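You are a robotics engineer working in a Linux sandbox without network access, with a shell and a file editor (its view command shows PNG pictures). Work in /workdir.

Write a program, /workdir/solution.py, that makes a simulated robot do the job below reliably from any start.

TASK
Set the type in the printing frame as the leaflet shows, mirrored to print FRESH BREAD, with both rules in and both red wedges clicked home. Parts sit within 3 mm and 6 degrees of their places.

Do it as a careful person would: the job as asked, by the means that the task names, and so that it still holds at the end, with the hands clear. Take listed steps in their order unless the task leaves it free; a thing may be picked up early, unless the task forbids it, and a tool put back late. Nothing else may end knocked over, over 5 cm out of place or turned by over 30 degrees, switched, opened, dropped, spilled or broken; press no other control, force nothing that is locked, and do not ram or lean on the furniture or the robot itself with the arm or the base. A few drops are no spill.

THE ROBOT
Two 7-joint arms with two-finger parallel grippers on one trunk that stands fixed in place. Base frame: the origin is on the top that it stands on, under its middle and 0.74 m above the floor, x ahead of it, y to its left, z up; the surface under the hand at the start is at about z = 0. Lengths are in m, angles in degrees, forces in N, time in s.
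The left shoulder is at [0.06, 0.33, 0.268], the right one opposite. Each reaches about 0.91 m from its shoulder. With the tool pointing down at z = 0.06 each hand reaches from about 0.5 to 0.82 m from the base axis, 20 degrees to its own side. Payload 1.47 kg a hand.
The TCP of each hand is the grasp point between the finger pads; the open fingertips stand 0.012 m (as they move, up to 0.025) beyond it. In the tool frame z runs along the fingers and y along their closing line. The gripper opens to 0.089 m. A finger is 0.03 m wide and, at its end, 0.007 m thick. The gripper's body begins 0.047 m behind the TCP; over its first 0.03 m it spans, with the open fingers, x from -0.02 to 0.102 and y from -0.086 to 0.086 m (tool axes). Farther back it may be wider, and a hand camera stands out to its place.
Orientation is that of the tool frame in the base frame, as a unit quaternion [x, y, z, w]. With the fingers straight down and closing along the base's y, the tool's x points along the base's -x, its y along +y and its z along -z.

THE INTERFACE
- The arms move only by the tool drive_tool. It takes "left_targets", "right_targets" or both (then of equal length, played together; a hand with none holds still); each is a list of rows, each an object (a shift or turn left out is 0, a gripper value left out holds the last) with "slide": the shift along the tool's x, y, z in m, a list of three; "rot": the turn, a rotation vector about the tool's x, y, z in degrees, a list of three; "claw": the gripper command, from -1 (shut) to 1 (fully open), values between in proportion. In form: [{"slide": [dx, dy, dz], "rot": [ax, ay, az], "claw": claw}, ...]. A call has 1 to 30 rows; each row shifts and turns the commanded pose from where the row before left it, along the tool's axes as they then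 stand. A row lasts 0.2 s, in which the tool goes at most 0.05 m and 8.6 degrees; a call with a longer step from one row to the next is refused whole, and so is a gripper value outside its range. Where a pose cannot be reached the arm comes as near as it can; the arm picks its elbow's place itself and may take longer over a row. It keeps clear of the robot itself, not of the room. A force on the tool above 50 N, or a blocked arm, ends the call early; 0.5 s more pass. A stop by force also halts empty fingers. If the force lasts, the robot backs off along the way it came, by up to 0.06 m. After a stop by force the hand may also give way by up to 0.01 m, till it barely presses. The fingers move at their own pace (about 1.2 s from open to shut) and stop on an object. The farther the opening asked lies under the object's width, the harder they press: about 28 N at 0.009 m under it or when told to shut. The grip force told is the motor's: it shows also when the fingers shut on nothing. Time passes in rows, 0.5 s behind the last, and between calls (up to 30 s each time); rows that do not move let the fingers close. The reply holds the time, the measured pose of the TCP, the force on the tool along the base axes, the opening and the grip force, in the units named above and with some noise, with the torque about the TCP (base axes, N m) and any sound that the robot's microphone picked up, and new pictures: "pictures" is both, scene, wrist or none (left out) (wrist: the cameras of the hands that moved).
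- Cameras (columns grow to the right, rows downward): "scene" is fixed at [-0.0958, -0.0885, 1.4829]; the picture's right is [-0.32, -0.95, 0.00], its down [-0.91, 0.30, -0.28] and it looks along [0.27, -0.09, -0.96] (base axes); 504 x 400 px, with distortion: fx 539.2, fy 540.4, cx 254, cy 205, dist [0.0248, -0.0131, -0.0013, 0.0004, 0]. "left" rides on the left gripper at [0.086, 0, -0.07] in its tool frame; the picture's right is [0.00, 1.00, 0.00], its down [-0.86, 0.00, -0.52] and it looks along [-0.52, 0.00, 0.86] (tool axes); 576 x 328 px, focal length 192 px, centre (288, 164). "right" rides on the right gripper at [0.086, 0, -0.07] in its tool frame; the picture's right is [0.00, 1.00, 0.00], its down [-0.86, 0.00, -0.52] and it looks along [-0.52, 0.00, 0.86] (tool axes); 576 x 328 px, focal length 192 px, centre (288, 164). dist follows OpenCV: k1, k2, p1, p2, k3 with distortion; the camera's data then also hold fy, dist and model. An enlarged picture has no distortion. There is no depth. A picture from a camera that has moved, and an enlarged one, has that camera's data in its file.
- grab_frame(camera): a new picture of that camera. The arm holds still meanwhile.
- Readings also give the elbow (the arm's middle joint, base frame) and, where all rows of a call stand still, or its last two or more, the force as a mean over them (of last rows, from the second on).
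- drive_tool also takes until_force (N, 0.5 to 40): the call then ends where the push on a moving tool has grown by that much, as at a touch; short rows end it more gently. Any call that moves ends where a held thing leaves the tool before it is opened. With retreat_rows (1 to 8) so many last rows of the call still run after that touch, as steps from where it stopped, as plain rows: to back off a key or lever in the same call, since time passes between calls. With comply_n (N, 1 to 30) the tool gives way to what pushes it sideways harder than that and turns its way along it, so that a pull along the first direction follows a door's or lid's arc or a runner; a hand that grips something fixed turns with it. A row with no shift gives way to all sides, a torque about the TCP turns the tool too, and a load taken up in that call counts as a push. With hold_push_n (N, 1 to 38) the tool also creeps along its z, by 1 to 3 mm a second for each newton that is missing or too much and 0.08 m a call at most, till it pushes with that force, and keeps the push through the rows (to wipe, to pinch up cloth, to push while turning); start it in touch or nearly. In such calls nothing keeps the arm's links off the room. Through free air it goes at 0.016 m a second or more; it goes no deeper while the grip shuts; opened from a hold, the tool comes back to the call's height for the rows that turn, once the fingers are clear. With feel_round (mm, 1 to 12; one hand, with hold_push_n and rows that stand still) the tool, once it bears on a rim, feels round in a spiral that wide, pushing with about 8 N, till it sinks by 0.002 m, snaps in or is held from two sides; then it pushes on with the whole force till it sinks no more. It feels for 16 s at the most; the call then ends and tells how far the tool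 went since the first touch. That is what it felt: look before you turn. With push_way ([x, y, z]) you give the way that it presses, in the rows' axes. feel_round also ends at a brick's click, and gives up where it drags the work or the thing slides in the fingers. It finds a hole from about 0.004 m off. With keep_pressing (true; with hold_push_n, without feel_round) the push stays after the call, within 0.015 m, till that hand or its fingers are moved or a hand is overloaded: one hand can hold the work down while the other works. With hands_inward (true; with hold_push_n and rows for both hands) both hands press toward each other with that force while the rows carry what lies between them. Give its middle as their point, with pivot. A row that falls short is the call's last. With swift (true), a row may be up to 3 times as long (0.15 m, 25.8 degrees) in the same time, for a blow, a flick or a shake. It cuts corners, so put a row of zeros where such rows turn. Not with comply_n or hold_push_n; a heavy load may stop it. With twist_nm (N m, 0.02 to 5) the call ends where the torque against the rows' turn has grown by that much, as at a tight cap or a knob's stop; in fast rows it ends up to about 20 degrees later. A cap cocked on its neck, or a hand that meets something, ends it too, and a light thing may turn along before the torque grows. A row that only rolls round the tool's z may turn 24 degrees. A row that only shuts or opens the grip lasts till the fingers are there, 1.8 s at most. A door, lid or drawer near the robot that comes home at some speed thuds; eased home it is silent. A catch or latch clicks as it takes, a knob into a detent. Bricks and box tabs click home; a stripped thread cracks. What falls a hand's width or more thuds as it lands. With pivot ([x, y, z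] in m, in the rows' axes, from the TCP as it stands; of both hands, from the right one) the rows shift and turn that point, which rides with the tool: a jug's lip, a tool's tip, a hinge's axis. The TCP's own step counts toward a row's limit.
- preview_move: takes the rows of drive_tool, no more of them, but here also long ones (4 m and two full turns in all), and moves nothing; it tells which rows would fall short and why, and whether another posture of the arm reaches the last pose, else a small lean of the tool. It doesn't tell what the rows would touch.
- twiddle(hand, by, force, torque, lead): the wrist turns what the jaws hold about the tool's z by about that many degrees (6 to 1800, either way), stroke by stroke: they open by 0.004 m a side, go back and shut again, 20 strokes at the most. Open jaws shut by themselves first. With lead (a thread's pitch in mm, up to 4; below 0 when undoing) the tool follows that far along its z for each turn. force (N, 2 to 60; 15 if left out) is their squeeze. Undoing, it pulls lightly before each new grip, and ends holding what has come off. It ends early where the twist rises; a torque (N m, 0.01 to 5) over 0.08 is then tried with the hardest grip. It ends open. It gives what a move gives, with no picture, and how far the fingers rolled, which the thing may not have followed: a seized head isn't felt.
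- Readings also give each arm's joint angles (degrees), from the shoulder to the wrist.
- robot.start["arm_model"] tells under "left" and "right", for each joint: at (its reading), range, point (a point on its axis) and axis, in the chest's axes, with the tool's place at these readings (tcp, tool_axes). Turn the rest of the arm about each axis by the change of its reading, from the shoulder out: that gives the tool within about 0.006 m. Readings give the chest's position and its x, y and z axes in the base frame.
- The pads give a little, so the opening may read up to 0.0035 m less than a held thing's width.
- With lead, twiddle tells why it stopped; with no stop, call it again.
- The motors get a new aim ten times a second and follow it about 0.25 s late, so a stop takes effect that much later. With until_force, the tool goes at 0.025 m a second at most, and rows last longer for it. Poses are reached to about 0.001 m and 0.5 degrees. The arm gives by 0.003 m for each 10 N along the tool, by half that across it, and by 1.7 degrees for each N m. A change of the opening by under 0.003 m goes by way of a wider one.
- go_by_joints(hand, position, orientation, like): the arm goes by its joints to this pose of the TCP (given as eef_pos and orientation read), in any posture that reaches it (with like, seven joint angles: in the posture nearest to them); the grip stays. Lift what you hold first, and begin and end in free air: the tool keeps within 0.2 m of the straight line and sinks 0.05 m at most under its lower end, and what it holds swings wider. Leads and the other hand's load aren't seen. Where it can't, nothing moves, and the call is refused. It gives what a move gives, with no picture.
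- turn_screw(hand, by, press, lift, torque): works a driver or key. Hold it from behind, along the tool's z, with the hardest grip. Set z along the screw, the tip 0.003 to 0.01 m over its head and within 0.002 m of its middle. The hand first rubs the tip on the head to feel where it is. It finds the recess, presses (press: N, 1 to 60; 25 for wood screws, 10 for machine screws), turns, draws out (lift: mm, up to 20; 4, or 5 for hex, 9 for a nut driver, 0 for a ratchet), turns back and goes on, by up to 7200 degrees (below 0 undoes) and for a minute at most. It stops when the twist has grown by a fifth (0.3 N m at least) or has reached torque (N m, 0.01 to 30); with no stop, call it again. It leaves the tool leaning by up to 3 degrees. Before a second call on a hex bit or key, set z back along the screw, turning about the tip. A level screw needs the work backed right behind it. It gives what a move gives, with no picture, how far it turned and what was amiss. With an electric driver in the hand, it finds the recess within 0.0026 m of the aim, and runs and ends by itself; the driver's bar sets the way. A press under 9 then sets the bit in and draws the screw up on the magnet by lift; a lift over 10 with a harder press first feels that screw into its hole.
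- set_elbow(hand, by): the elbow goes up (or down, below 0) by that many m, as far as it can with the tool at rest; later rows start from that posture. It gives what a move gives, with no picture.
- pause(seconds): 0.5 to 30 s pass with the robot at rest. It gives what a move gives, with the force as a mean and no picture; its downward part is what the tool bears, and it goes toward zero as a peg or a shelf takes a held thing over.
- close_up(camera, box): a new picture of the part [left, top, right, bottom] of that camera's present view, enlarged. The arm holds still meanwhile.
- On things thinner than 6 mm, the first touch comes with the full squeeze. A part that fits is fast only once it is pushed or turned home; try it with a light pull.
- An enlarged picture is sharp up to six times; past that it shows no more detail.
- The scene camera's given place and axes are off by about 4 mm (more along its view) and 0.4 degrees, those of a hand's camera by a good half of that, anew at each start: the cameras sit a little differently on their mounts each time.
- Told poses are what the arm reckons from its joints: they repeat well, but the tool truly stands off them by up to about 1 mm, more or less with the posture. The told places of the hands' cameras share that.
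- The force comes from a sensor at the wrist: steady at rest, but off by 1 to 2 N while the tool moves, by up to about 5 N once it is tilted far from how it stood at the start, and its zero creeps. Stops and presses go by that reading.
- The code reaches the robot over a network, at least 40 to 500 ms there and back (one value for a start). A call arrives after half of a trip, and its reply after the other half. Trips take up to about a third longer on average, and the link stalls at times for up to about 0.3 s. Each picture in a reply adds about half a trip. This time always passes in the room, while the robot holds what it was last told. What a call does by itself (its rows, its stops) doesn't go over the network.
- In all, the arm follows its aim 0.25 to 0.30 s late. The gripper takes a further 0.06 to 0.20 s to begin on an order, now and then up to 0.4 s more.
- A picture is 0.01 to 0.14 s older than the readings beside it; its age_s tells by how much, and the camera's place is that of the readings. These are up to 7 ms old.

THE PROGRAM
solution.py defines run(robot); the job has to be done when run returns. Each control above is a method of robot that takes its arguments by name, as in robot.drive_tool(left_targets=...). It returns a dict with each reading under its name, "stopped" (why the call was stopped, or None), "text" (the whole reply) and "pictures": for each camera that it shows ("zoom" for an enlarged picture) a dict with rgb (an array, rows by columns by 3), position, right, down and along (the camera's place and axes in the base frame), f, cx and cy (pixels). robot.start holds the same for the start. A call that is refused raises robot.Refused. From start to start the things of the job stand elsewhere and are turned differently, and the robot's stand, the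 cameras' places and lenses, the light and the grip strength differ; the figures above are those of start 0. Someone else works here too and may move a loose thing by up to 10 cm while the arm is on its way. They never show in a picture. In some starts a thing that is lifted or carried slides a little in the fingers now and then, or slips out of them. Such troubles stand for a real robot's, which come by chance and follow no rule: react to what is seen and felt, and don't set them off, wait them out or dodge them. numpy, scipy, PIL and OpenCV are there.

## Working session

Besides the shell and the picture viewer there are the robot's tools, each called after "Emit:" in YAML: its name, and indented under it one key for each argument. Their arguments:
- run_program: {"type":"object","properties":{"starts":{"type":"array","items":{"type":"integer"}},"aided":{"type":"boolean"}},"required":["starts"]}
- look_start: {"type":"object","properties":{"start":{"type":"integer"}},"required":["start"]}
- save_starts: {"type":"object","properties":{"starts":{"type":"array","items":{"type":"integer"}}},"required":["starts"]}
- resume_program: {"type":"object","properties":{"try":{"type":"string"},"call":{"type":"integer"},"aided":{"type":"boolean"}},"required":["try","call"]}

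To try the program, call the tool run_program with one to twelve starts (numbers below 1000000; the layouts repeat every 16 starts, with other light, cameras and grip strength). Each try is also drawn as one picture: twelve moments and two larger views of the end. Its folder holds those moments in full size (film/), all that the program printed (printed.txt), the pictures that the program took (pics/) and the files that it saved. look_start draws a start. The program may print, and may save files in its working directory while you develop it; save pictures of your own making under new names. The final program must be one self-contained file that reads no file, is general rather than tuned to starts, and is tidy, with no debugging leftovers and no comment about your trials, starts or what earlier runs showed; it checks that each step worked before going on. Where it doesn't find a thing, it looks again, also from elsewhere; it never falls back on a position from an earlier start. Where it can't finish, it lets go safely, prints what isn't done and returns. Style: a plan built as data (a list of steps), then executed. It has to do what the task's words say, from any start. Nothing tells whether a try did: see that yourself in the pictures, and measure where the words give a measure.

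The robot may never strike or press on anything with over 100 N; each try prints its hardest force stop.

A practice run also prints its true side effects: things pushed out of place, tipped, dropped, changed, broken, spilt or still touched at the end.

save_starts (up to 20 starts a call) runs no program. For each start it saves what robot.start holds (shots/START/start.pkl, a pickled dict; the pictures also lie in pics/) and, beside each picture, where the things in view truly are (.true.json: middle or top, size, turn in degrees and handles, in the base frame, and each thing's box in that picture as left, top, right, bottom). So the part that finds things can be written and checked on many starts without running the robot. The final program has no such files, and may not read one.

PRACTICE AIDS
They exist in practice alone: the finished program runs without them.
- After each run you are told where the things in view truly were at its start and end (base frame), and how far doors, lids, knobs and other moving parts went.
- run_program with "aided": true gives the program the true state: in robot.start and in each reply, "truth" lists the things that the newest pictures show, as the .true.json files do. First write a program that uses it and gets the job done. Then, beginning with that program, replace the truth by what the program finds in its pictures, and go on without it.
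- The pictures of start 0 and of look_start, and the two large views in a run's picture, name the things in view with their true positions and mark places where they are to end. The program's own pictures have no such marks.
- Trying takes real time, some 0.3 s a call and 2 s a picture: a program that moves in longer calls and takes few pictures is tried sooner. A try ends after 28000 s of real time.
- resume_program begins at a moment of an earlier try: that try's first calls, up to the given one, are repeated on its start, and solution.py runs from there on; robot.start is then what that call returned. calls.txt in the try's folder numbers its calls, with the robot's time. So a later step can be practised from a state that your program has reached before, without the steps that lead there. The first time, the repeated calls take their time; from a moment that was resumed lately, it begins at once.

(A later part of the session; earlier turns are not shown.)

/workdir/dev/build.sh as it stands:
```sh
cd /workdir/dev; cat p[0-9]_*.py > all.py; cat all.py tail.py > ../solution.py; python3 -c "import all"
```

```bash
cd /workdir/dev; sed -n 300,545p p6_job.py; cat p7_plan.py
```

```text
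    def doable(self, moves):
        """The first of the moves that its arm agrees to, or None."""
        refused = set()
        for move in islice((move for move in moves if (move.arm, move.hold) not in refused), 12):
            self.make_way(move.arm)
            first, last = move.start @ move.hold.tool, move.end @ move.hold.tool
            if not self.route(move.arm, behind(first, HOVER), [first]):
                refused.add((move.arm, move.hold))
            elif self.route(move.arm, raised(last, HOVER), [last]):
                return move
        return None

    def bare_spots(self, part, face, goal):
        """Poses for a part on the bare table, those on its way to the goal first."""
        spots = sorted(product(np.arange(0.14, 0.5, 0.03), np.arange(-0.54, 0.55, 0.03)),
                       key=lambda spot: distance(spot, part.pose) + distance(spot, goal))
        pose, size = laid(part.kind, face)
        for spot, yaw in product(spots, range(0, 360, 45)):
            ground = pose_of((*spot, 0), yaw)
            others = self.table.tall() + [other for other in self.table.low(part) if other is not self.table.top]
            if (clearance([part_box(part.kind, ground @ pose)], others) > 0.025
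                    and self.table.bare(ground, size[:2] / 2 + 0.015)):
                yield ground @ pose

    def leads_on(self, part, goal):
        """Whether a part is easy to take to the goal from where it lies, or else to turn up."""
        if face_of(part.pose) == 'foot':
            return any(move.strain < 2.5 for move in self.moves(self.grasps(part, (0, 180), (0,)), goal))
        return any(move.strain < 6 for move in self.grasps(part, (0, 90, 180, 270), (TIPPING,)))

    def detours(self, part, goal):
        """Moves that lay a part where it is better off: a quarter turn nearer to upright, or easier to take."""
        face = face_of(part.pose)
        better = {'foot': [], 'top': ['left side', 'right side', 'near end', 'far end']}.get(face, ['foot'])
        plans = [(new, (TIPPING,)) for new in better] + [(face, (0, -12, 12, -24, 24))]
        for new, pitches in plans:
            grasps = self.grasps(part, (0, 90, 180, 270), pitches)
            options = (self.moves(grasps, rest)[:3] for rest in islice(self.bare_spots(part, new, goal), 600))
            good = (moves for moves in options if moves and self.leads_on(Part(part.kind, moves[0].end), goal))
            for moves in islice(good, 5 if grasps and new != face else 40 if grasps else 0):
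                yield from moves

    # ------------------------------------------------------------ handling

    def check_load(self, arm):
        if arm.load and arm.opening < min(SIZES[arm.load.kind][:2]) - 0.006:
            kind, arm.load = arm.load.kind, None
            raise Trouble(f'the {kind} slipped out of the fingers', arm.tool[:3, 3])

    def sight_part(self, arm, part):
        """Looks at a loose part anew; returns what lies there now, if anything."""
        self.table.loose.remove(part)
        spot = footing(part.kind, part.pose)[:3, 3]
        if part.kind != 'rule':
            return self.identify(arm, 'wedge' if part.kind == 'wedge' else 'type', spot)
        view = arm.look(corners((part.box[0], part.box[1] + [0.025, 0.01, 0])))
        like, pose, support = read_rule(view, part.pose)
        return self.table.note('rule', pose) if like > 0.7 and support > 0.4 else None

    def pick(self, move):
        """Looks at the part once more from close by, grips it and lifts it."""
        arm, hold, spot = move.arm, move.hold, move.start[:3, 3]
        arm.open_to(hold.width + SPARE)
        self.travel(arm, behind(move.start @ hold.tool, HOVER))
        part = self.sight_part(arm, move.part)
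        if part is None or part.kind != hold.kind:
            raise Trouble(f'the {hold.kind} is no longer where it was', spot)
        seen = levelled(part.kind, part.pose)
        if part.kind in ('rule', 'wedge') and gap_between(seen, move.start)[1] > 120:
            seen = seen @ pose_of(yaw=180)
        tool = seen @ hold.tool
        if (gap_between(seen, move.start)[1] > 20 or not self.fingers_fit(part, hold, seen)
                or self.room(arm, [tool], hold.width + SPARE, part).min() < -0.002):
            raise Trouble(f'the {hold.kind} lies otherwise than it did')
        arm.follow([behind(tool, HOVER - 0.01), behind(tool, 0.018)], 0.01)
        arm.settle(behind(tool, 0.018))
        arm.follow([tool], 0.003, until_force=6)
        if gap_between(arm.tool, tool)[0] < 0.003:
            arm.open_to(0)
            if abs(arm.opening - hold.width + 0.001) < 0.003:
                self.table.loose.remove(part)
                arm.load = Part(part.kind, inverse(hold.tool))
                lift = max(carrying_height(part.kind) - footing(part.kind, seen)[2, 3], 0.02)
                arm.follow([raised(tool, lift)], 0.012)
                return self.check_load(arm)
            arm.open_to(hold.width + SPARE)
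        arm.follow([behind(tool, HOVER)], 0.012)
        raise Trouble(f'the fingers missed the {hold.kind}', spot)

    def let_go(self, arm, spare):
        """Opens the fingers a little and draws them back; returns the part where it is thought to be."""
        part = Part(arm.load.kind, arm.tool @ arm.load.pose)
        arm.load = None
        arm.open_to(arm.opening + 0.001 + spare)
        arm.rise(HOVER)
        return part

    def put_down(self, arm, rest):
        tool = rest @ inverse(arm.load.pose)
        self.travel(arm, raised(tool, carrying_height(arm.load.kind)))
        arm.follow([raised(tool, 0.022)], 0.01)
        arm.follow([raised(tool, -0.006)], 0.002, until_force=4)
        self.check_load(arm)
        self.table.note(self.let_go(arm, SPARE).kind, rest)

    def unload(self):
        """Puts down whatever a hand still holds, on a bare spot if there is one, and lifts low hands clear."""
        for arm in self.arms:
            lowest = min(corners(a_box)[:, 2].min() for a_box in arm.boxes(arm.tool, arm.opening)[0])
            if lowest < 0.037:
                arm.rise(0.04 - lowest)
                self.check_load(arm)
            if arm.load:
                part = Part(arm.load.kind, arm.tool @ arm.load.pose)
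                rests = (rest for rest in self.bare_spots(part, face_of(part.pose), part.pose)
                         if self.strain(arm, rest @ inverse(arm.load.pose), arm.opening) < 5)
                self.put_down(arm, next(rests, raised(part.pose, -footing(part.kind, part.pose)[2, 3])))

    # ------------------------------------------------------------ setting the type

    def sight_frame(self, arm, place):
        """The frame as the hand's camera sees it about a place."""
        frame = self.table.frame
        reach = max(0.07, SIZES[place.kind][0] / 2 + 0.03)
        area = box(frame, (max(place.x - reach, -0.11), -0.095, 0.019), (min(place.x + reach, 0.11), 0.095, 0.019))
        others = [part.box for part in (*self.table.loose, *self.table.set.values())]
        others += [part_box(arm.load.kind, arm.tool @ arm.load.pose)] if arm.load else []
        return fit(arm.look(corners(area), self.table.tall()), 'frame', frame,
                   (0.0015, 0.0015, 0.0007, 0.15, 0.15, 0.3), (0.003, 0.002, 0.001, 0.001), others)[0]

    def sight_load(self, arm):
        """Sees how the part sits in the fingers."""
        kind, guess = arm.load.kind, arm.tool @ arm.load.pose
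        middle, half = part_box(kind, guess)
        view = arm.look(corners((middle, half + [0.02 if kind == 'rule' else 0.007, 0.005, 0.005])))
        rocking, pitches = (1, (0,)) if kind == 'wedge' else (3, (0, -7, 7, -14, 14))
        pose, support = best_fit(view, kind, guess, (0.004, 0.001, 0.002, 0.7, rocking, 0.7), SHIFTS, pitches)
        if support < 0.45:
            raise Trouble(f'the {kind} does not sit in the fingers as it should')
        arm.load.pose = inverse(arm.tool) @ pose

    def enter(self, arm, place):
        """Lowers the held part into the mouth of its pocket; returns the part's pose once seated."""
        aside = pose_of((-0.0035 if place.kind in GLYPHS else 0.0, 0, 0))
        slack, force = ((0.0004, 0.0004, 0.001, 0.25), 4) if place.kind == 'rule' else ((0.001, 0.0005, 0.001, 0.8), 8)
        for _ in range(3):
            self.sight_load(arm)
            frame = self.sight_frame(arm, place)
            entry = place.pose(frame) @ aside @ inverse(arm.load.pose)
            if clearance(finger_boxes(entry, arm.opening), [frame_box(frame)]) < -0.003:
                raise Trouble(f'the {place.kind} sits too deep in the fingers')
            arm.follow([raised(entry, 0.028)], 0.005)
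            arm.settle(raised(entry, 0.028))
            arm.follow([raised(entry, 0.015)], 0.004, until_force=6)
            arm.settle(raised(entry, 0.014), slack, 6)
            arm.follow([raised(arm.tool, entry[2, 3] + 0.003 - arm.tool[2, 3])], 0.0012, until_force=force)
            self.check_load(arm)
            if arm.tool[2, 3] - entry[2, 3] > 0.007:
                arm.drive([{}] * 3, hold_push_n=8, feel_round=2.5, push_way=(-arm.tool[2, :3]).tolist())
                self.check_load(arm)
            if arm.tool[2, 3] - entry[2, 3] < 0.007:
                return place.pose(frame)
            arm.rise(0.024)
            self.check_load(arm)
        raise Trouble(f'{place} does not go in')

    def press_home(self, arm):
        """Presses a wedge down until it clicks; where no click is heard, tries it with a light pull."""
        for force in (20, 35):
            if not arm.clicked:
                arm.follow([raised(arm.tool, -0.02)], 0.001, until_force=force)
        if not arm.clicked and arm.follow([raised(arm.tool, 0.007)], 0.001, until_force=5):
            raise Trouble('the wedge does not click home')

    def insert(self, arm, place):
        """Sets the held part in its pocket: a letter next to its neighbour, a wedge clicked home."""
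        above = raised(place.pose(self.table.frame), carrying_height(place.kind) - FRAME_FLOOR)
        self.travel(arm, above @ inverse(arm.load.pose))
        arm.clicked = False
        seat = self.enter(arm, place)
        if place.kind in GLYPHS:
            x, _, z = carry(inverse(seat), (arm.tool @ arm.load.pose)[:3, 3])
            arm.follow([raised(arm.tool, 0.003 - z)] if z < 0.0015 else [], 0.002)
            arm.follow([shifted(arm.tool, seat[:3, 0] * (0.0003 - x))], 0.001, until_force=5)
        if not arm.clicked:
            arm.follow([raised(arm.tool, -0.008)], 0.0012, until_force=4)
        if place.kind == 'wedge':
            self.press_home(arm)
        return self.let_go(arm, 0.006)

    def sits_well(self, arm, place):
        """Looks at a part in the frame, and tells whether it sits in its place."""
        part, frame = self.table.set[place], self.sight_frame(arm, place)
        others = [other.box for other in self.table.set.values() if other is not part] + [frame_box(frame)]
        view = arm.look(corners((part.box[0], part.box[1] + 0.008)))
        part.pose, support = best_fit(view, part.kind, part.pose, (0.003, 0.002, 0.002, 2, 2, 3), SHIFTS, others=others)
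        seat = place.pose(frame)
        if part.kind not in GLYPHS and gap_between(seat, part.pose)[1] > 90:
            seat = seat @ pose_of(yaw=180)
        off = carry(inverse(seat), part.box[0][:3, 3]) - [0, 0, part.box[1][2] + 0.0008]
        return support > 0.4 and (np.abs(off) < [0.0024, 0.0022, 0.0024]).all() and gap_between(seat, part.pose)[1] < 4

    def bring(self, place):
        """Moves a part of the right kind one leg on; tells whether it now sits in its place."""
        goal, parts = place.pose(self.table.frame), self.table.lying(place.kind)
        parts = [part for part in parts if self.table.on_frame(part.pose[:3, 3])] or parts
        upright = [part for part in parts if face_of(part.pose) == 'foot']
        move = self.doable(self.moves([grasp for part in upright
                                       for grasp in self.grasps(part, (0, 180), (0, -12, 12))], goal))
        if move:
            self.pick(move)
            self.table.set[place] = self.insert(move.arm, place)
            if self.sits_well(move.arm, place) or move.arm.clicked:
                return True
            raise Trouble('it does not sit as it should', self.table.set.pop(place).pose[:3, 3])
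        for part in upright or parts:
            move = self.doable(self.detours(part, goal))
            if move:
                self.pick(move)
                self.put_down(move.arm, move.end)
                return False
        raise Trouble(f'the {place.kind} is out of reach', parts[0].pose[:3, 3])

    def set_part(self, place):
        """Brings a part to its place, taking stock again whenever something goes wrong."""
        trouble = spot = None
        for _ in range(10):
            try:
                self.unload()
                for arm in self.arms:
                    if arm.swivel > 60:
                        self.park(arm)
                near, spot = spot, None
                self.find_parts(near)
                if self.bring(place):
                    return
            except Lost:
                raise
            except Trouble as error:
                trouble, spot = error, error.spot
                print(f'Trouble with {place}: {trouble}.')
        raise trouble or Trouble('it takes too many moves')


# ---------------------------------------------------------------- the plan


@dataclass(frozen=True)
class Step:
    name: str
    action: Callable
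    arguments: tuple = ()


def places_in_order():
    """The leaflet's order: each row from the right, so that it prints mirrored; the wedges; the rules."""
    letters, wedges, rules = [], [], []
    for side, word in (('far', 'FRESH'), ('near', 'BREAD')):
        left, right = POCKETS[side + ' row'][:2]
        edge = right - END_GAP + LETTER_GAP
        for kind in word:
            edge -= LETTER_GAP + SIZES[kind][0]
            letters.append(Place(kind, side + ' row', edge + SIZES[kind][0] / 2))
        wedges.append(Place('wedge', side + ' row', (left + edge) / 2))
        rules.append(Place('rule', side + ' rule', float(np.mean(POCKETS[side + ' rule'][:2]))))
    return letters + wedges + rules


def make_plan(job):
    return [
        Step('raise the hands', job.clear_hands),
        Step('find the frame', job.find_frame),
        *(Step(f'calibrate the {arm.side} camera', job.calibrate, (arm,)) for arm in job.arms),
        Step('find the parts', job.find_parts),
        *(Step(f'set {place}', job.set_part, (place,)) for place in job.places),
        Step('take the hands away', job.clear_hands),
    ]


def run(robot):
    job = Job(robot, places_in_order())
    plan = make_plan(job)
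    for number, step in enumerate(plan):
        try:
            step.action(*step.arguments)
        except (Trouble, robot.Refused) as error:
            print(f'Cannot {step.name}: {error}.')
            print('Not done: ' + '; '.join(step.name for step in plan[number:]) + '.')
            for action in (job.unload, job.clear_hands):
                with suppress(Trouble, robot.Refused):
                    action()
            return
    print('FRESH BREAD is set and locked.')
```

```bash
cd /workdir/dev; cat tail.py fallen.py t27.py; cat e9.py
```

```text
# ================================================================ development logging
import pickle, sys, time, traceback
np.set_printoptions(precision=2, suppress=True, linewidth=220, legacy='1.25')
_LOG = {'fits': [], 'job': None}
_out = open('log.txt', 'w')
def _p(*a):
    print(*a, file=_out); _out.flush()
_print = print
def print(*a, **k):
    _print(*a, **k)
    if 'file' not in k: _print('##', *a, file=_out)
def _fmt(x):
    if isinstance(x, np.ndarray) and x.shape == (4, 4): return '<%.4f %.4f %.4f y%.1f t%.1f>' % (*x[:3, 3], yaw_of(x), tilt_of(x))
    if isinstance(x, Arm): return x.side
    if isinstance(x, Move): return 'Move(%.1f %s %s %s %s)' % (x.strain, x.arm.side, x.hold, _fmt(x.start), _fmt(x.end))
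    if isinstance(x, Part): return 'Part(%s %s)' % (x.kind, _fmt(x.pose))
    if isinstance(x, (tuple, list)): return '(' + ', '.join(map(_fmt, x[:6])) + ')'
    if callable(x): return 'fn'
    if isinstance(x, float): return '%.4f' % x
    return str(x)
def _trace(cls, name, enter=False):
    f = getattr(cls, name)
    def g(self, *a, **k):
        if enter: _p('>', name, _fmt(a), 't=%.0f cpu=%.0f' % (max(x.reply['clock'] for x in _LOG['job'].arms), time.process_time()), 'sw', [round(x.swivel) for x in _LOG['job'].arms])
        r = f(self, *a, **k)
        if not enter or r is not None: _p('  <', name, '' if enter else _fmt(a), '->', _fmt(r))
        return r
    setattr(cls, name, g)
for _n in ('pick', 'insert', 'put_down', 'find_parts', 'set_part', 'calibrate'): _trace(Job, _n, True)
for _n in ('identify', 'sits_well'): _trace(Job, _n)
_init = Job.__init__
def _init2(self, robot, *a):
    _init(self, robot, *a); _LOG['job'] = self
Job.__init__ = _init2
_cal = calibrate
def calibrate(s, f):
    m, p = _cal(s, f); d = offset_of(m)
    _p('   mount', len(s), d[:3] * 1000, np.degrees(d[3:]), 'frame', _fmt(p), 'res', [tuple(np.round(offset_of(inverse(p) @ t @ m @ x)[:3] * 1000, 1)) for t, x in s], 'leaflet', _fmt(_LOG['job'].table.leaflet))
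    return m, p
_fit = fit
def fit(view, kind, guess, freedom, *a, **k):
    pose, sup = _fit(view, kind, guess, freedom, *a, **k)
    who = sys._getframe(1).f_code.co_name
    if who in ('<genexpr>', 'best_fit'): who = sys._getframe(2).f_code.co_name
    if who.startswith(('sight', 'sits')):
        d = offset_of(inverse(guess) @ pose); _p('    fit', who, kind, 'pic', view.number, d[:3] * 1000, np.degrees(d[3:]), 'sup %.2f' % sup)
        _LOG['fits'].append((who, kind, view.number, guess, pose, sup))
    return pose, sup
_enl = Arm.enlarge
_PICS = []
def _enl2(self, *a, **k):
    v = _enl(self, *a, **k); v.number = len(_PICS)
    _PICS.append(dict(jpg=cv2.imencode('.png', v.rgb.astype(np.uint8))[1], told=v.told, mount=self.mount, f=v.f, centre=v.centre, screens=v.screens, tool=self.tool.copy(), opening=self.opening, who=[sys._getframe(i).f_code.co_name for i in (1, 2)]))
    return v
Arm.enlarge = _enl2
_drive = Arm.drive
def _drive2(self, rows, **o):
    r = _drive(self, rows, **o)
    extra = [l for l in self.reply['text'].split('\n') if not l.startswith(('clock', 'left_', 'right_', 'chest', 'stopped in row'))and l.strip() and 'joints allow' not in l]
    if o or not r or extra:
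        _p('    drive', len(rows), {k: v for k, v in o.items() if k != 'push_way'}, _fmt(self.tool), 'F', self.reply[self.side + '_contact_force'], 'w', self.opening, (self.reply['stopped'] or '').replace('stopped in ', '').replace('the force on the tool changed by as much as was asked', 'TOUCH').split('; the comm')[0][:110], extra or '')
    return r
Arm.drive = _drive2
_settle = Arm.settle
def _settle2(self, tool, *a):
    t = self.reply['clock']; _settle(self, tool, *a); d = offset_of(inverse(tool) @ self.tool)
    if a: _p('    settle', d[:3] * 1000, np.degrees(d[3:]), '%.1fs' % (self.reply['clock'] - t))
Arm.settle = _settle2
_reaches = Arm.reaches
def _reaches2(self, poses):
    r = _reaches(self, poses)
    key = (self.side, tuple(self.stance(poses[-1]).round(1)))
    if not r and key != _LOG.get('last'): _p('    unreachable', self.side, self.stance()[:4], '->', self.stance(poses[-1]))
    _LOG['last'] = key
    return r
Arm.reaches = _reaches2
_straighten = Arm.straighten
def _straighten2(self):
    j, t = self.reply[self.side + '_joint angles'], self.reply['clock']; _straighten(self)
    _p('    straighten', self.side, j, '->', self.reply[self.side + '_joint angles'], '%.1fs' % (self.reply['clock'] - t), self.reply['stopped'])
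Arm.straighten = _straighten2
_route = Job.route
def _route2(self, arm, tool, beyond=()):
    r = _route(self, arm, tool, beyond)
    if r is not None and arm.load and max(p[2, 3] for p in r) > 0.11: _p('    HIGH CARRY', max(p[2, 3] for p in r), arm.stance()[:4], '->', arm.stance(tool)[:4])
    return r
Job.route = _route2
_run = run
def run(robot):
    try:
        _run(robot)
    except Exception:
        _p(traceback.format_exc()); raise
    finally:
        t = _LOG['job'].table
        pickle.dump(dict(pics=_PICS, fits=_LOG['fits'], frame=t.frame, leaflet=t.leaflet, loose=[(p.kind, p.pose) for p in t.loose], set=[(k.kind, k.pocket, k.x, p.pose) for k, p in t.set.items()]), open('dump.pkl', 'wb'))


# ---------------------------------------------------------------- parts that have fallen


def wood_view(view, plane, half, step):
    """A flattened picture as woodness against its background, and which of it is in sight."""
    rgb, points = view.flatten(plane, half, step)
    seen = view.sees(points.reshape(-1, 3), margin=0.002).reshape(points.shape[:2])
    shade = woodness(rgb)
    shade = np.clip(shade - np.median(shade[seen] if seen.any() else shade), -0.22, 0.22)
    return (shade * seen).astype(np.float32), points, seen


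def sketch(kind, pose, eye, plane, shape, step):
    """How a part would show in such a picture: wood as 1, ink and red as -1."""
    def outline(points):
        flat = (at_height(eye, carry(pose, points), plane[2, 3])[:, :2] - plane[:2, 3]) / step
        return np.round((flat + (np.array(shape[::-1]) - 1) / 2) * 64).astype(np.int32)

    height = SIZES[kind][2]
    layers = [([cv2.convexHull(outline(body_corners(kind)))], 0 if kind == 'wedge' else 200)]
    if kind != 'wedge':
        layers += [([outline(np.c_[loop, np.full(len(loop), height + z)]) for loop in ink_loops(kind)], 0)
                   for z in np.linspace(0.0005, RELIEF, 5)]
    image = np.full(np.multiply(shape, 4), 100, np.uint8)
    for loops, value in layers if carry(inverse(pose), eye)[2] > height else layers[::-1]:
        cv2.fillPoly(image, [loop + 24 for loop in loops], value, shift=4)
    return cv2.resize(image, shape[::-1], interpolation=cv2.INTER_AREA).astype(np.float32) / 100 - 1


def surroundings(image, step):
    """Where a sketch shows something, and a margin about it."""
    return cv2.dilate((image != 0).astype(np.uint8), np.ones((int(0.012 / step) | 1,) * 2, np.uint8))


def settle_sketch(view, kind, ground, face, rocking):
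    """Moves a part lying on a patch of ground until its sketch agrees with the picture; returns (score, pose)."""
    lying, size = laid(kind, face)
    step, plane = 0.0008, pose_of(carry(ground, (0, 0, size[2] / 2)))
    tips = at_height(view.eye, corners(part_box(kind, ground @ lying)), plane[2, 3]) - plane[:3, 3]
    shade, _, seen = wood_view(view, plane, np.abs(tips[:, :2]).max(0) + 0.012, step)
    spread = np.r_[0.01, 0.01, 0.004, np.radians([rocking, rocking, 30])]

    def drawn(state):
        return sketch(kind, ground @ nudge(state * spread) @ lying, view.eye, plane, shade.shape, step)

    def standard(image):
        values = cv2.GaussianBlur(image, (0, 0), 1.2)[mask]
        return unit(values - values.mean())

    def misses(state):
        return np.r_[(standard(drawn(state)) - target) * 22, state]

    state = np.zeros(6)
    mask = (surroundings(drawn(state), step) > 0) & seen
    if mask.sum() < 400:
        return 0.0, ground @ lying
    target = standard(shade)
    probes = np.diag(np.r_[0.0005, 0.0005, 0.001, np.radians([1.5, 1.5, 0.06 / size[:2].max()])] / spread)
    for _ in range(7):
        slopes = np.column_stack([(misses(state + d) - misses(state - d)) / (2 * d.sum()) for d in probes])
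        state = state - np.linalg.lstsq(slopes, misses(state), rcond=None)[0]
    return 1 - (misses(state) ** 2).sum() / (2 * 22 ** 2), ground @ nudge(state * spread) @ lying


def read_fallen(view, kind, spot):
    """A part near a spot of the ground, on whichever face it lies, as (score, pose)."""
    step, guesses = 0.0015, []
    reach = 0.025 + (0.06 if kind == 'rule' else 0)
    for face in FACES if kind in GLYPHS else ('foot', 'left side', 'near end', 'top')[:2 if kind == 'rule' else 4]:
        lying, size = laid(kind, face)
        plane = pose_of(spot + [0, 0, size[2] / 2])
        half = size.max() * (0.6 if kind == 'rule' else 1.2)
        shade = wood_view(view, plane, (half + reach,) * 2, step)[0]
        shape, matches = (int(2 * half / step) | 1,) * 2, []
        for yaw in np.arange(0, 360, 3 if kind == 'rule' else 10):
            image = sketch(kind, pose_of(spot, yaw) @ lying, view.eye, plane, shape, step)
            scores = np.nan_to_num(cv2.matchTemplate(shade, image, cv2.TM_CCOEFF, mask=surroundings(image, step)))
            _, score, _, place = cv2.minMaxLoc(scores / np.linalg.norm(image))
            shift = (np.array(place) - (np.array(scores.shape) - 1) / 2) * step
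            matches.append((score, pose_of(spot + np.r_[shift, 0], yaw), face))
        while matches and sum(guess[2] == face for guess in guesses) < 4:
            guesses.append(max(matches, key=lambda match: match[0]))
            matches = [match for match in matches if abs(wrap(yaw_of(match[1]) - yaw_of(guesses[-1][1]))) > 45]
    guesses.sort(key=lambda guess: -guess[0])
    fits = [settle_sketch(view, kind, ground, face, 1.5) for _, ground, face in guesses[:10]]
    DEBUG[:] = fits
    score, pose = max(fits, key=lambda result: result[0])
    leaning = max((settle_sketch(view, kind, ground, face, 20) for _, ground, face in guesses[:10]), key=lambda r: r[0])
    DEBUG.append(leaning)
    return leaning if leaning[0] > score + 0.04 else (score, pose)
from d import *
import time
def woodness(rgb):
    red,green,blue=np.moveaxis(np.log(rgb+10),-1,0); return 2*green-red-blue
DEBUG=[]
exec(open('fallen.py').read())
def report(w,kind,spot,true=None,tag=''):
    t=time.time(); s,p=read_fallen(w,kind,spot); best={}
    for sc,q in DEBUG[:-1]:
        k=face_of(q)+'%+d'%(round(yaw_of(footing(kind,q))/90)%4*90); best[k]=max(best.get(k,-9),sc)
    L=DEBUG[-1]
    g=footing(kind,p)
    err='' if true is None else 'err %.1f %.0f'%(1000*np.linalg.norm(part_box(kind,p)[0][:3,3]-part_box(kind,true)[0][:3,3]),gap_between(p,true)[1])
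    print(tag,kind,'%.3f'%s,face_of(p),'z%.1f t%.1f'%(g[2,3]*1000,tilt_of(g)),err,'|',' '.join('%s %.3f'%x for x in sorted(best.items(),key=lambda x:-x[1])[:4]),'| lean %.3f %s %.0f'%(L[0],face_of(L[1]),tilt_of(footing(kind,L[1]))),'%.1fs'%(time.time()-t))
    return p
if __name__=='__main__':
    T=pickle.load(open('../runs/016_start9/true.pkl','rb')); D=dump('016_start9')
    for k,p,a,b in T:
        for n in range(a,b):
            report(view_of(D['pics'][n]),k,np.r_[footing(k,p)[:2,3]+[0.006,-0.004],0.002],p,n)
    report(view_of(D['pics'][99]),'wedge',np.array([0.451,-0.008,0.002]),None,'upright 99')
    report(view_of(D['pics'][100]),'wedge',np.array([0.331,-0.545,0.002]),None,'upright 100')
    report(view_of(D['pics'][107]),'E',np.array([0.154,-0.218,0.002]),None,'upright 107')
    report(view_of(D['pics'][114]),'B',np.array([0.376,-0.286,0.002]),None,'upright 114')
    D=dump('013_start5')
    for n in (137,138,139,140,141): report(view_of(D['pics'][n]),'wedge',np.array([0.265,0.087,0.002]),None,n)
    for n in (143,146,149): report(view_of(D['pics'][n]),'wedge',np.array([0.32,0.12,0.002]),None,n)
    for n in (137,140): report(view_of(D['pics'][n]),'rule',np.array([0.22,0.115,0.002]),None,n)

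_TRUE = []
def topple(job, part, faces, in_place=False):
    goal = part.pose
    grasps = job.grasps(part, (0, 90, 180, 270), (TIPPING,))
    def rests():
        for face in faces:
            if in_place:
                ground = footing(part.kind, part.pose)[:3, 3]
                for yaw in range(0, 360, 30): yield pose_of((*ground[:2], 0.004), yaw) @ laid(part.kind, face)[0]
            else:
                yield from islice(job.bare_spots(part, face, job.table.frame), 200)
    move = job.doable(m for rest in rests() for m in job.moves(grasps, rest)[:1])
    _p('TOPPLE', part.kind, faces, len(grasps), _fmt(move))
    if move is None: return None
    if face_of(part.pose) != 'foot':
        def blind(arm, p): return p
        job.sight_part = blind
    try:
        job.pick(move)
    finally:
        job.__dict__.pop('sight_part', None)
    job.put_down(move.arm, move.end)
    return job.table.loose[-1]

def portray(job, part):
    spot = footing(part.kind, part.pose)[:3, 3]
    first = len(_PICS)
    for arm in islice(job.visit(job.viewpoints(job.arms, pose_of((*spot[:2], 0)))), 2):
        arm.look(around(spot + [0.03, -0.02, 0], 0.13), job.table.tall())
        arm.look(around(spot, 0.1 if part.kind == 'rule' else 0.04), job.table.tall())
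    for pitches in ((TIPPING,), (0,)):
        for move in job.grasps(part, (0, 90, 180, 270), pitches)[:1]:
            job.make_way(move.arm)
            move.arm.open_to(move.hold.width + SPARE)
            if job.go(move.arm, behind(move.start @ move.hold.tool, HOVER)):
                move.arm.look(around(spot, 0.1 if part.kind == 'rule' else 0.04), job.table.tall())
    _TRUE.append((part.kind, part.pose, first, len(_PICS)))
    pickle.dump(_TRUE, open('true.pkl', 'wb'))

def experiment(job):
    T = job.table
    _p([(p.kind, np.round(p.pose[:3, 3], 3)) for p in T.loose])
    letters = sorted([p for p in T.loose if p.kind in 'FRESHBAD'], key=lambda p: distance(p.pose, T.frame))
    tray = [p for p in letters if p.pose[2, 3] > 0.0025]
    rest = [p for p in letters if p not in tray[:2]]
    w = T.lying('wedge')
    SIDES, ENDS = ['left side', 'right side'], ['near end', 'far end']
    todo = [(rest[0], [SIDES], False), (w[0], [ENDS], False), (w[1], [SIDES, ['top']], False), (rest[1], [ENDS, ['top']], False)]
    todo += [(p, steps, True) for p, steps in zip(tray, ([ENDS], [SIDES, ['top']]))]
    for part, steps, in_place in todo:
        try:
            for faces in steps:
                part = topple(job, part, faces, in_place)
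                if part is None: break
                portray(job, part)
        except Trouble as e:
            _p('TROUBLE', e); job.unload()
    job.clear_hands()

def make_plan(job):
    return [Step('raise the hands', job.clear_hands), Step('find the frame', job.find_frame),
        *(Step(f'calibrate the {arm.side} camera', job.calibrate, (arm,)) for arm in job.arms),
        Step('find the parts', job.find_parts), Step('experiment', experiment, (job,))]
```

```bash
cd /workdir/dev; sh build.sh; cat d.py ed.py; python3 t27.py 2>&1 | cut -c1-200; nproc
```

```text
from all import *
import pickle,glob,v
np.set_printoptions(precision=2, suppress=True, linewidth=220, legacy='1.25')
def dump(run): return pickle.load(open(f'/workdir/runs/{run}/dump.pkl','rb'))
def view_of(p):
    t=p['told']; w=View(dict(rgb=cv2.imdecode(p['jpg'],-1),position=t[:3,3],right=t[:3,0],down=t[:3,1],along=t[:3,2],f=p['f'],cx=p['centre'][0]+.5,cy=p['centre'][1]+.5),p['mount'],p['screens']); return w
def overlay(view,kind,pose,k=2,others=()):
    im=cv2.resize(view.rgb.astype(np.uint8),None,fx=k,fy=k,interpolation=cv2.INTER_CUBIC)
    if pose is not None:
        e=visible_edges(view,kind,pose,others)
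        for q in (view.project(carry(pose,e.points))+.5)*k-.5: cv2.circle(im,tuple(np.round(q*16).astype(int)),20,(0,255,0),-1,cv2.LINE_AA,4)
    return im
def show(run,nums,path='/tmp/a.png',cols=2,scale=0.6):
    D=dump(run); ims=[]
    for n in nums:
        f=[x for x in D['fits'] if x[2]==n]; w=view_of(D['pics'][n])
        ims.append(overlay(w,f[-1][1],f[-1][4]) if f else overlay(w,None,None))
    v.montage(ims,cols,path,scale,nums)
if __name__=='__main__':
    import sys; show(sys.argv[1],list(map(int,sys.argv[2].split(','))),cols=int(sys.argv[3]) if len(sys.argv)>3 else 2,scale=float(sys.argv[4]) if len(sys.argv)>4 else 0.6)
def sub(f,a,b):
    s=open(f).read(); assert s.count(a)==1,(f,a,s.count(a)); open(f,'w').write(s.replace(a,b))
def between(f,a,b,new):
    s=open(f).read(); i=s.index(a); j=s.index(b,i) if b else len(s); open(f,'w').write(s[:i]+new+s[j:])
101 wedge 0.984 left side z11.7 t0.3 err 12.2 1 | left side+270 0.984 left side+90 0.983 top+90 0.967 top+270 0.967 | lean 0.988 left side 10 0.9s
102 wedge 0.996 left side z5.8 t0.5 err 5.9 1 | left side+270 0.996 left side+90 0.994 foot+90 0.978 foot+270 0.978 | lean 0.997 left side 6 0.9s
103 wedge 0.975 left side z8.1 t4.1 err 8.5 4 | left side+270 0.975 left side+90 0.968 near end+90 0.952 foot+90 0.949 | lean 0.992 left side 9 0.8s
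104 wedge 0.994 left side z4.8 t0.8 err 5.2 1 | left side+270 0.994 left side+90 0.988 foot+90 0.981 foot+270 0.981 | lean 0.997 left side 5 0.8s
105 wedge 0.997 left side z2.5 t0.2 err 4.7 0 | left side+270 0.997 foot+90 0.977 foot+270 0.977 left side+90 0.966 | lean 0.997 left side 0 1.0s
106 wedge 0.996 left side z3.7 t0.4 err 3.8 0 | left side+270 0.996 left side+90 0.993 top+90 0.982 top+270 0.982 | lean 0.997 left side 6 0.9s
108 E 0.907 far end z-1.8 t3.1 err 2.5 3 | far end+0 0.907 near end+180 0.904 left side+270 0.850 right side+90 0.847 | lean 0.935 far end 14 1.2s
109 E 0.946 far end z-0.1 t3.0 err 1.3 3 | far end+0 0.946 near end+180 0.942 left side+270 0.896 right side+90 0.883 | lean 0.968 far end 12 1.2s
110 E 0.966 far end z-2.0 t1.3 err 2.7 1 | far end+0 0.966 near end+180 0.955 left side+270 0.786 right side+90 0.743 | lean 0.968 far end 2 1.4s
111 E 0.982 far end z-0.8 t1.0 err 1.2 1 | far end+0 0.982 near end+180 0.967 left side+270 0.796 right side+90 0.744 | lean 0.981 far end 1 1.4s
112 E 0.864 far end z-2.2 t1.7 err 8.4 7 | far end+0 0.864 right side+90 0.849 left side+270 0.847 near end+180 0.818 | lean 0.879 far end 13 1.7s
113 E 0.964 far end z-0.1 t2.6 err 0.3 3 | far end+0 0.964 near end+180 0.962 left side+270 0.926 right side+90 0.920 | lean 0.978 far end 11 1.3s
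115 B 0.964 near end z9.3 t0.8 err 6.0 1 | near end+0 0.964 far end+180 0.957 right side+270 0.942 left side+90 0.938 | lean 0.964 near end 2 1.8s
116 B 0.972 near end z8.8 t0.3 err 6.0 1 | near end+0 0.972 far end+180 0.970 right side+270 0.960 left side+90 0.957 | lean 0.972 near end 2 1.8s
117 B 0.956 near end z6.0 t1.1 err 2.5 1 | near end+0 0.956 far end+180 0.954 top+90 0.924 top+270 0.924 | lean 0.957 near end 2 1.8s
118 B 0.975 near end z4.5 t0.8 err 0.9 1 | near end+0 0.975 far end+180 0.966 top+90 0.934 top+270 0.934 | lean 0.975 near end 2 1.8s
119 B 0.892 near end z3.9 t0.8 err 0.3 1 | near end+0 0.892 far end+180 0.892 right side+0 0.771 right side+180 0.681 | lean 0.892 near end 7 2.4s
120 B 0.975 near end z7.4 t0.5 err 4.6 1 | near end+0 0.975 far end+180 0.972 right side+270 0.964 left side+90 0.963 | lean 0.975 near end 1 1.7s
upright 99 wedge 0.978 foot z2.3 t0.3  | foot+0 0.978 foot+180 0.978 left side+180 0.962 left side+0 0.954 | lean 0.978 foot 1 1.5s
upright 100 wedge 0.983 top z1.4 t1.4  | top+180 0.983 top+0 0.983 foot+180 0.981 foot+0 0.981 | lean 0.989 top 8 1.2s
upright 107 E 0.964 foot z1.5 t1.2  | foot+180 0.964 foot+0 0.913 foot+90 0.738 right side+90 0.503 | lean 0.965 foot 1 2.3s
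upright 114 B 0.921 foot z2.8 t1.1  | foot+0 0.921 foot+180 0.887 foot+270 0.751 left side+0 0.620 | lean 0.922 foot 1 2.6s
137 wedge 0.982 left side z8.8 t2.0  | left side+270 0.982 left side+90 0.980 foot+90 0.943 foot+270 0.943 | lean 0.992 left side 11 0.9s
138 wedge 0.993 left side z5.0 t1.3  | left side+90 0.993 left side+270 0.991 foot+90 0.964 foot+270 0.964 | lean 0.996 left side 6 0.9s
139 wedge 0.993 left side z6.7 t1.0  | left side+90 0.993 left side+270 0.992 foot+90 0.966 foot+270 0.966 | lean 0.996 left side 6 0.9s
140 wedge 0.988 left side z8.2 t1.8  | left side+270 0.988 left side+90 0.987 foot+90 0.957 foot+270 0.957 | lean 0.995 left side 9 0.8s
141 wedge 0.996 left side z4.5 t0.3  | left side+90 0.996 left side+270 0.994 top+90 0.980 top+270 0.980 | lean 0.997 left side 5 0.9s
143 wedge 0.998 left side z3.3 t0.4  | left side+180 0.998 left side+0 0.997 top+0 0.986 top+180 0.986 | lean 0.998 left side 4 0.9s
146 wedge 0.998 left side z3.1 t0.3  | left side+180 0.998 left side+0 0.996 top+0 0.987 top+180 0.987 | lean 0.998 left side 5 0.9s
149 wedge 0.997 left side z3.0 t0.4  | left side+180 0.997 left side+0 0.996 top+180 0.987 top+0 0.987 | lean 0.998 left side 6 0.9s
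137 rule 0.943 foot z-3.5 t29.1  | foot+180 0.765 foot+0 0.765 left side+90 0.508 left side+180 0.476 | lean 0.943 foot 29 2.4s
140 rule 0.950 foot z1.0 t30.0  | foot+180 0.773 foot+0 0.773 left side+90 0.508 left side+180 0.385 | lean 0.950 foot 30 2.5s
2
```

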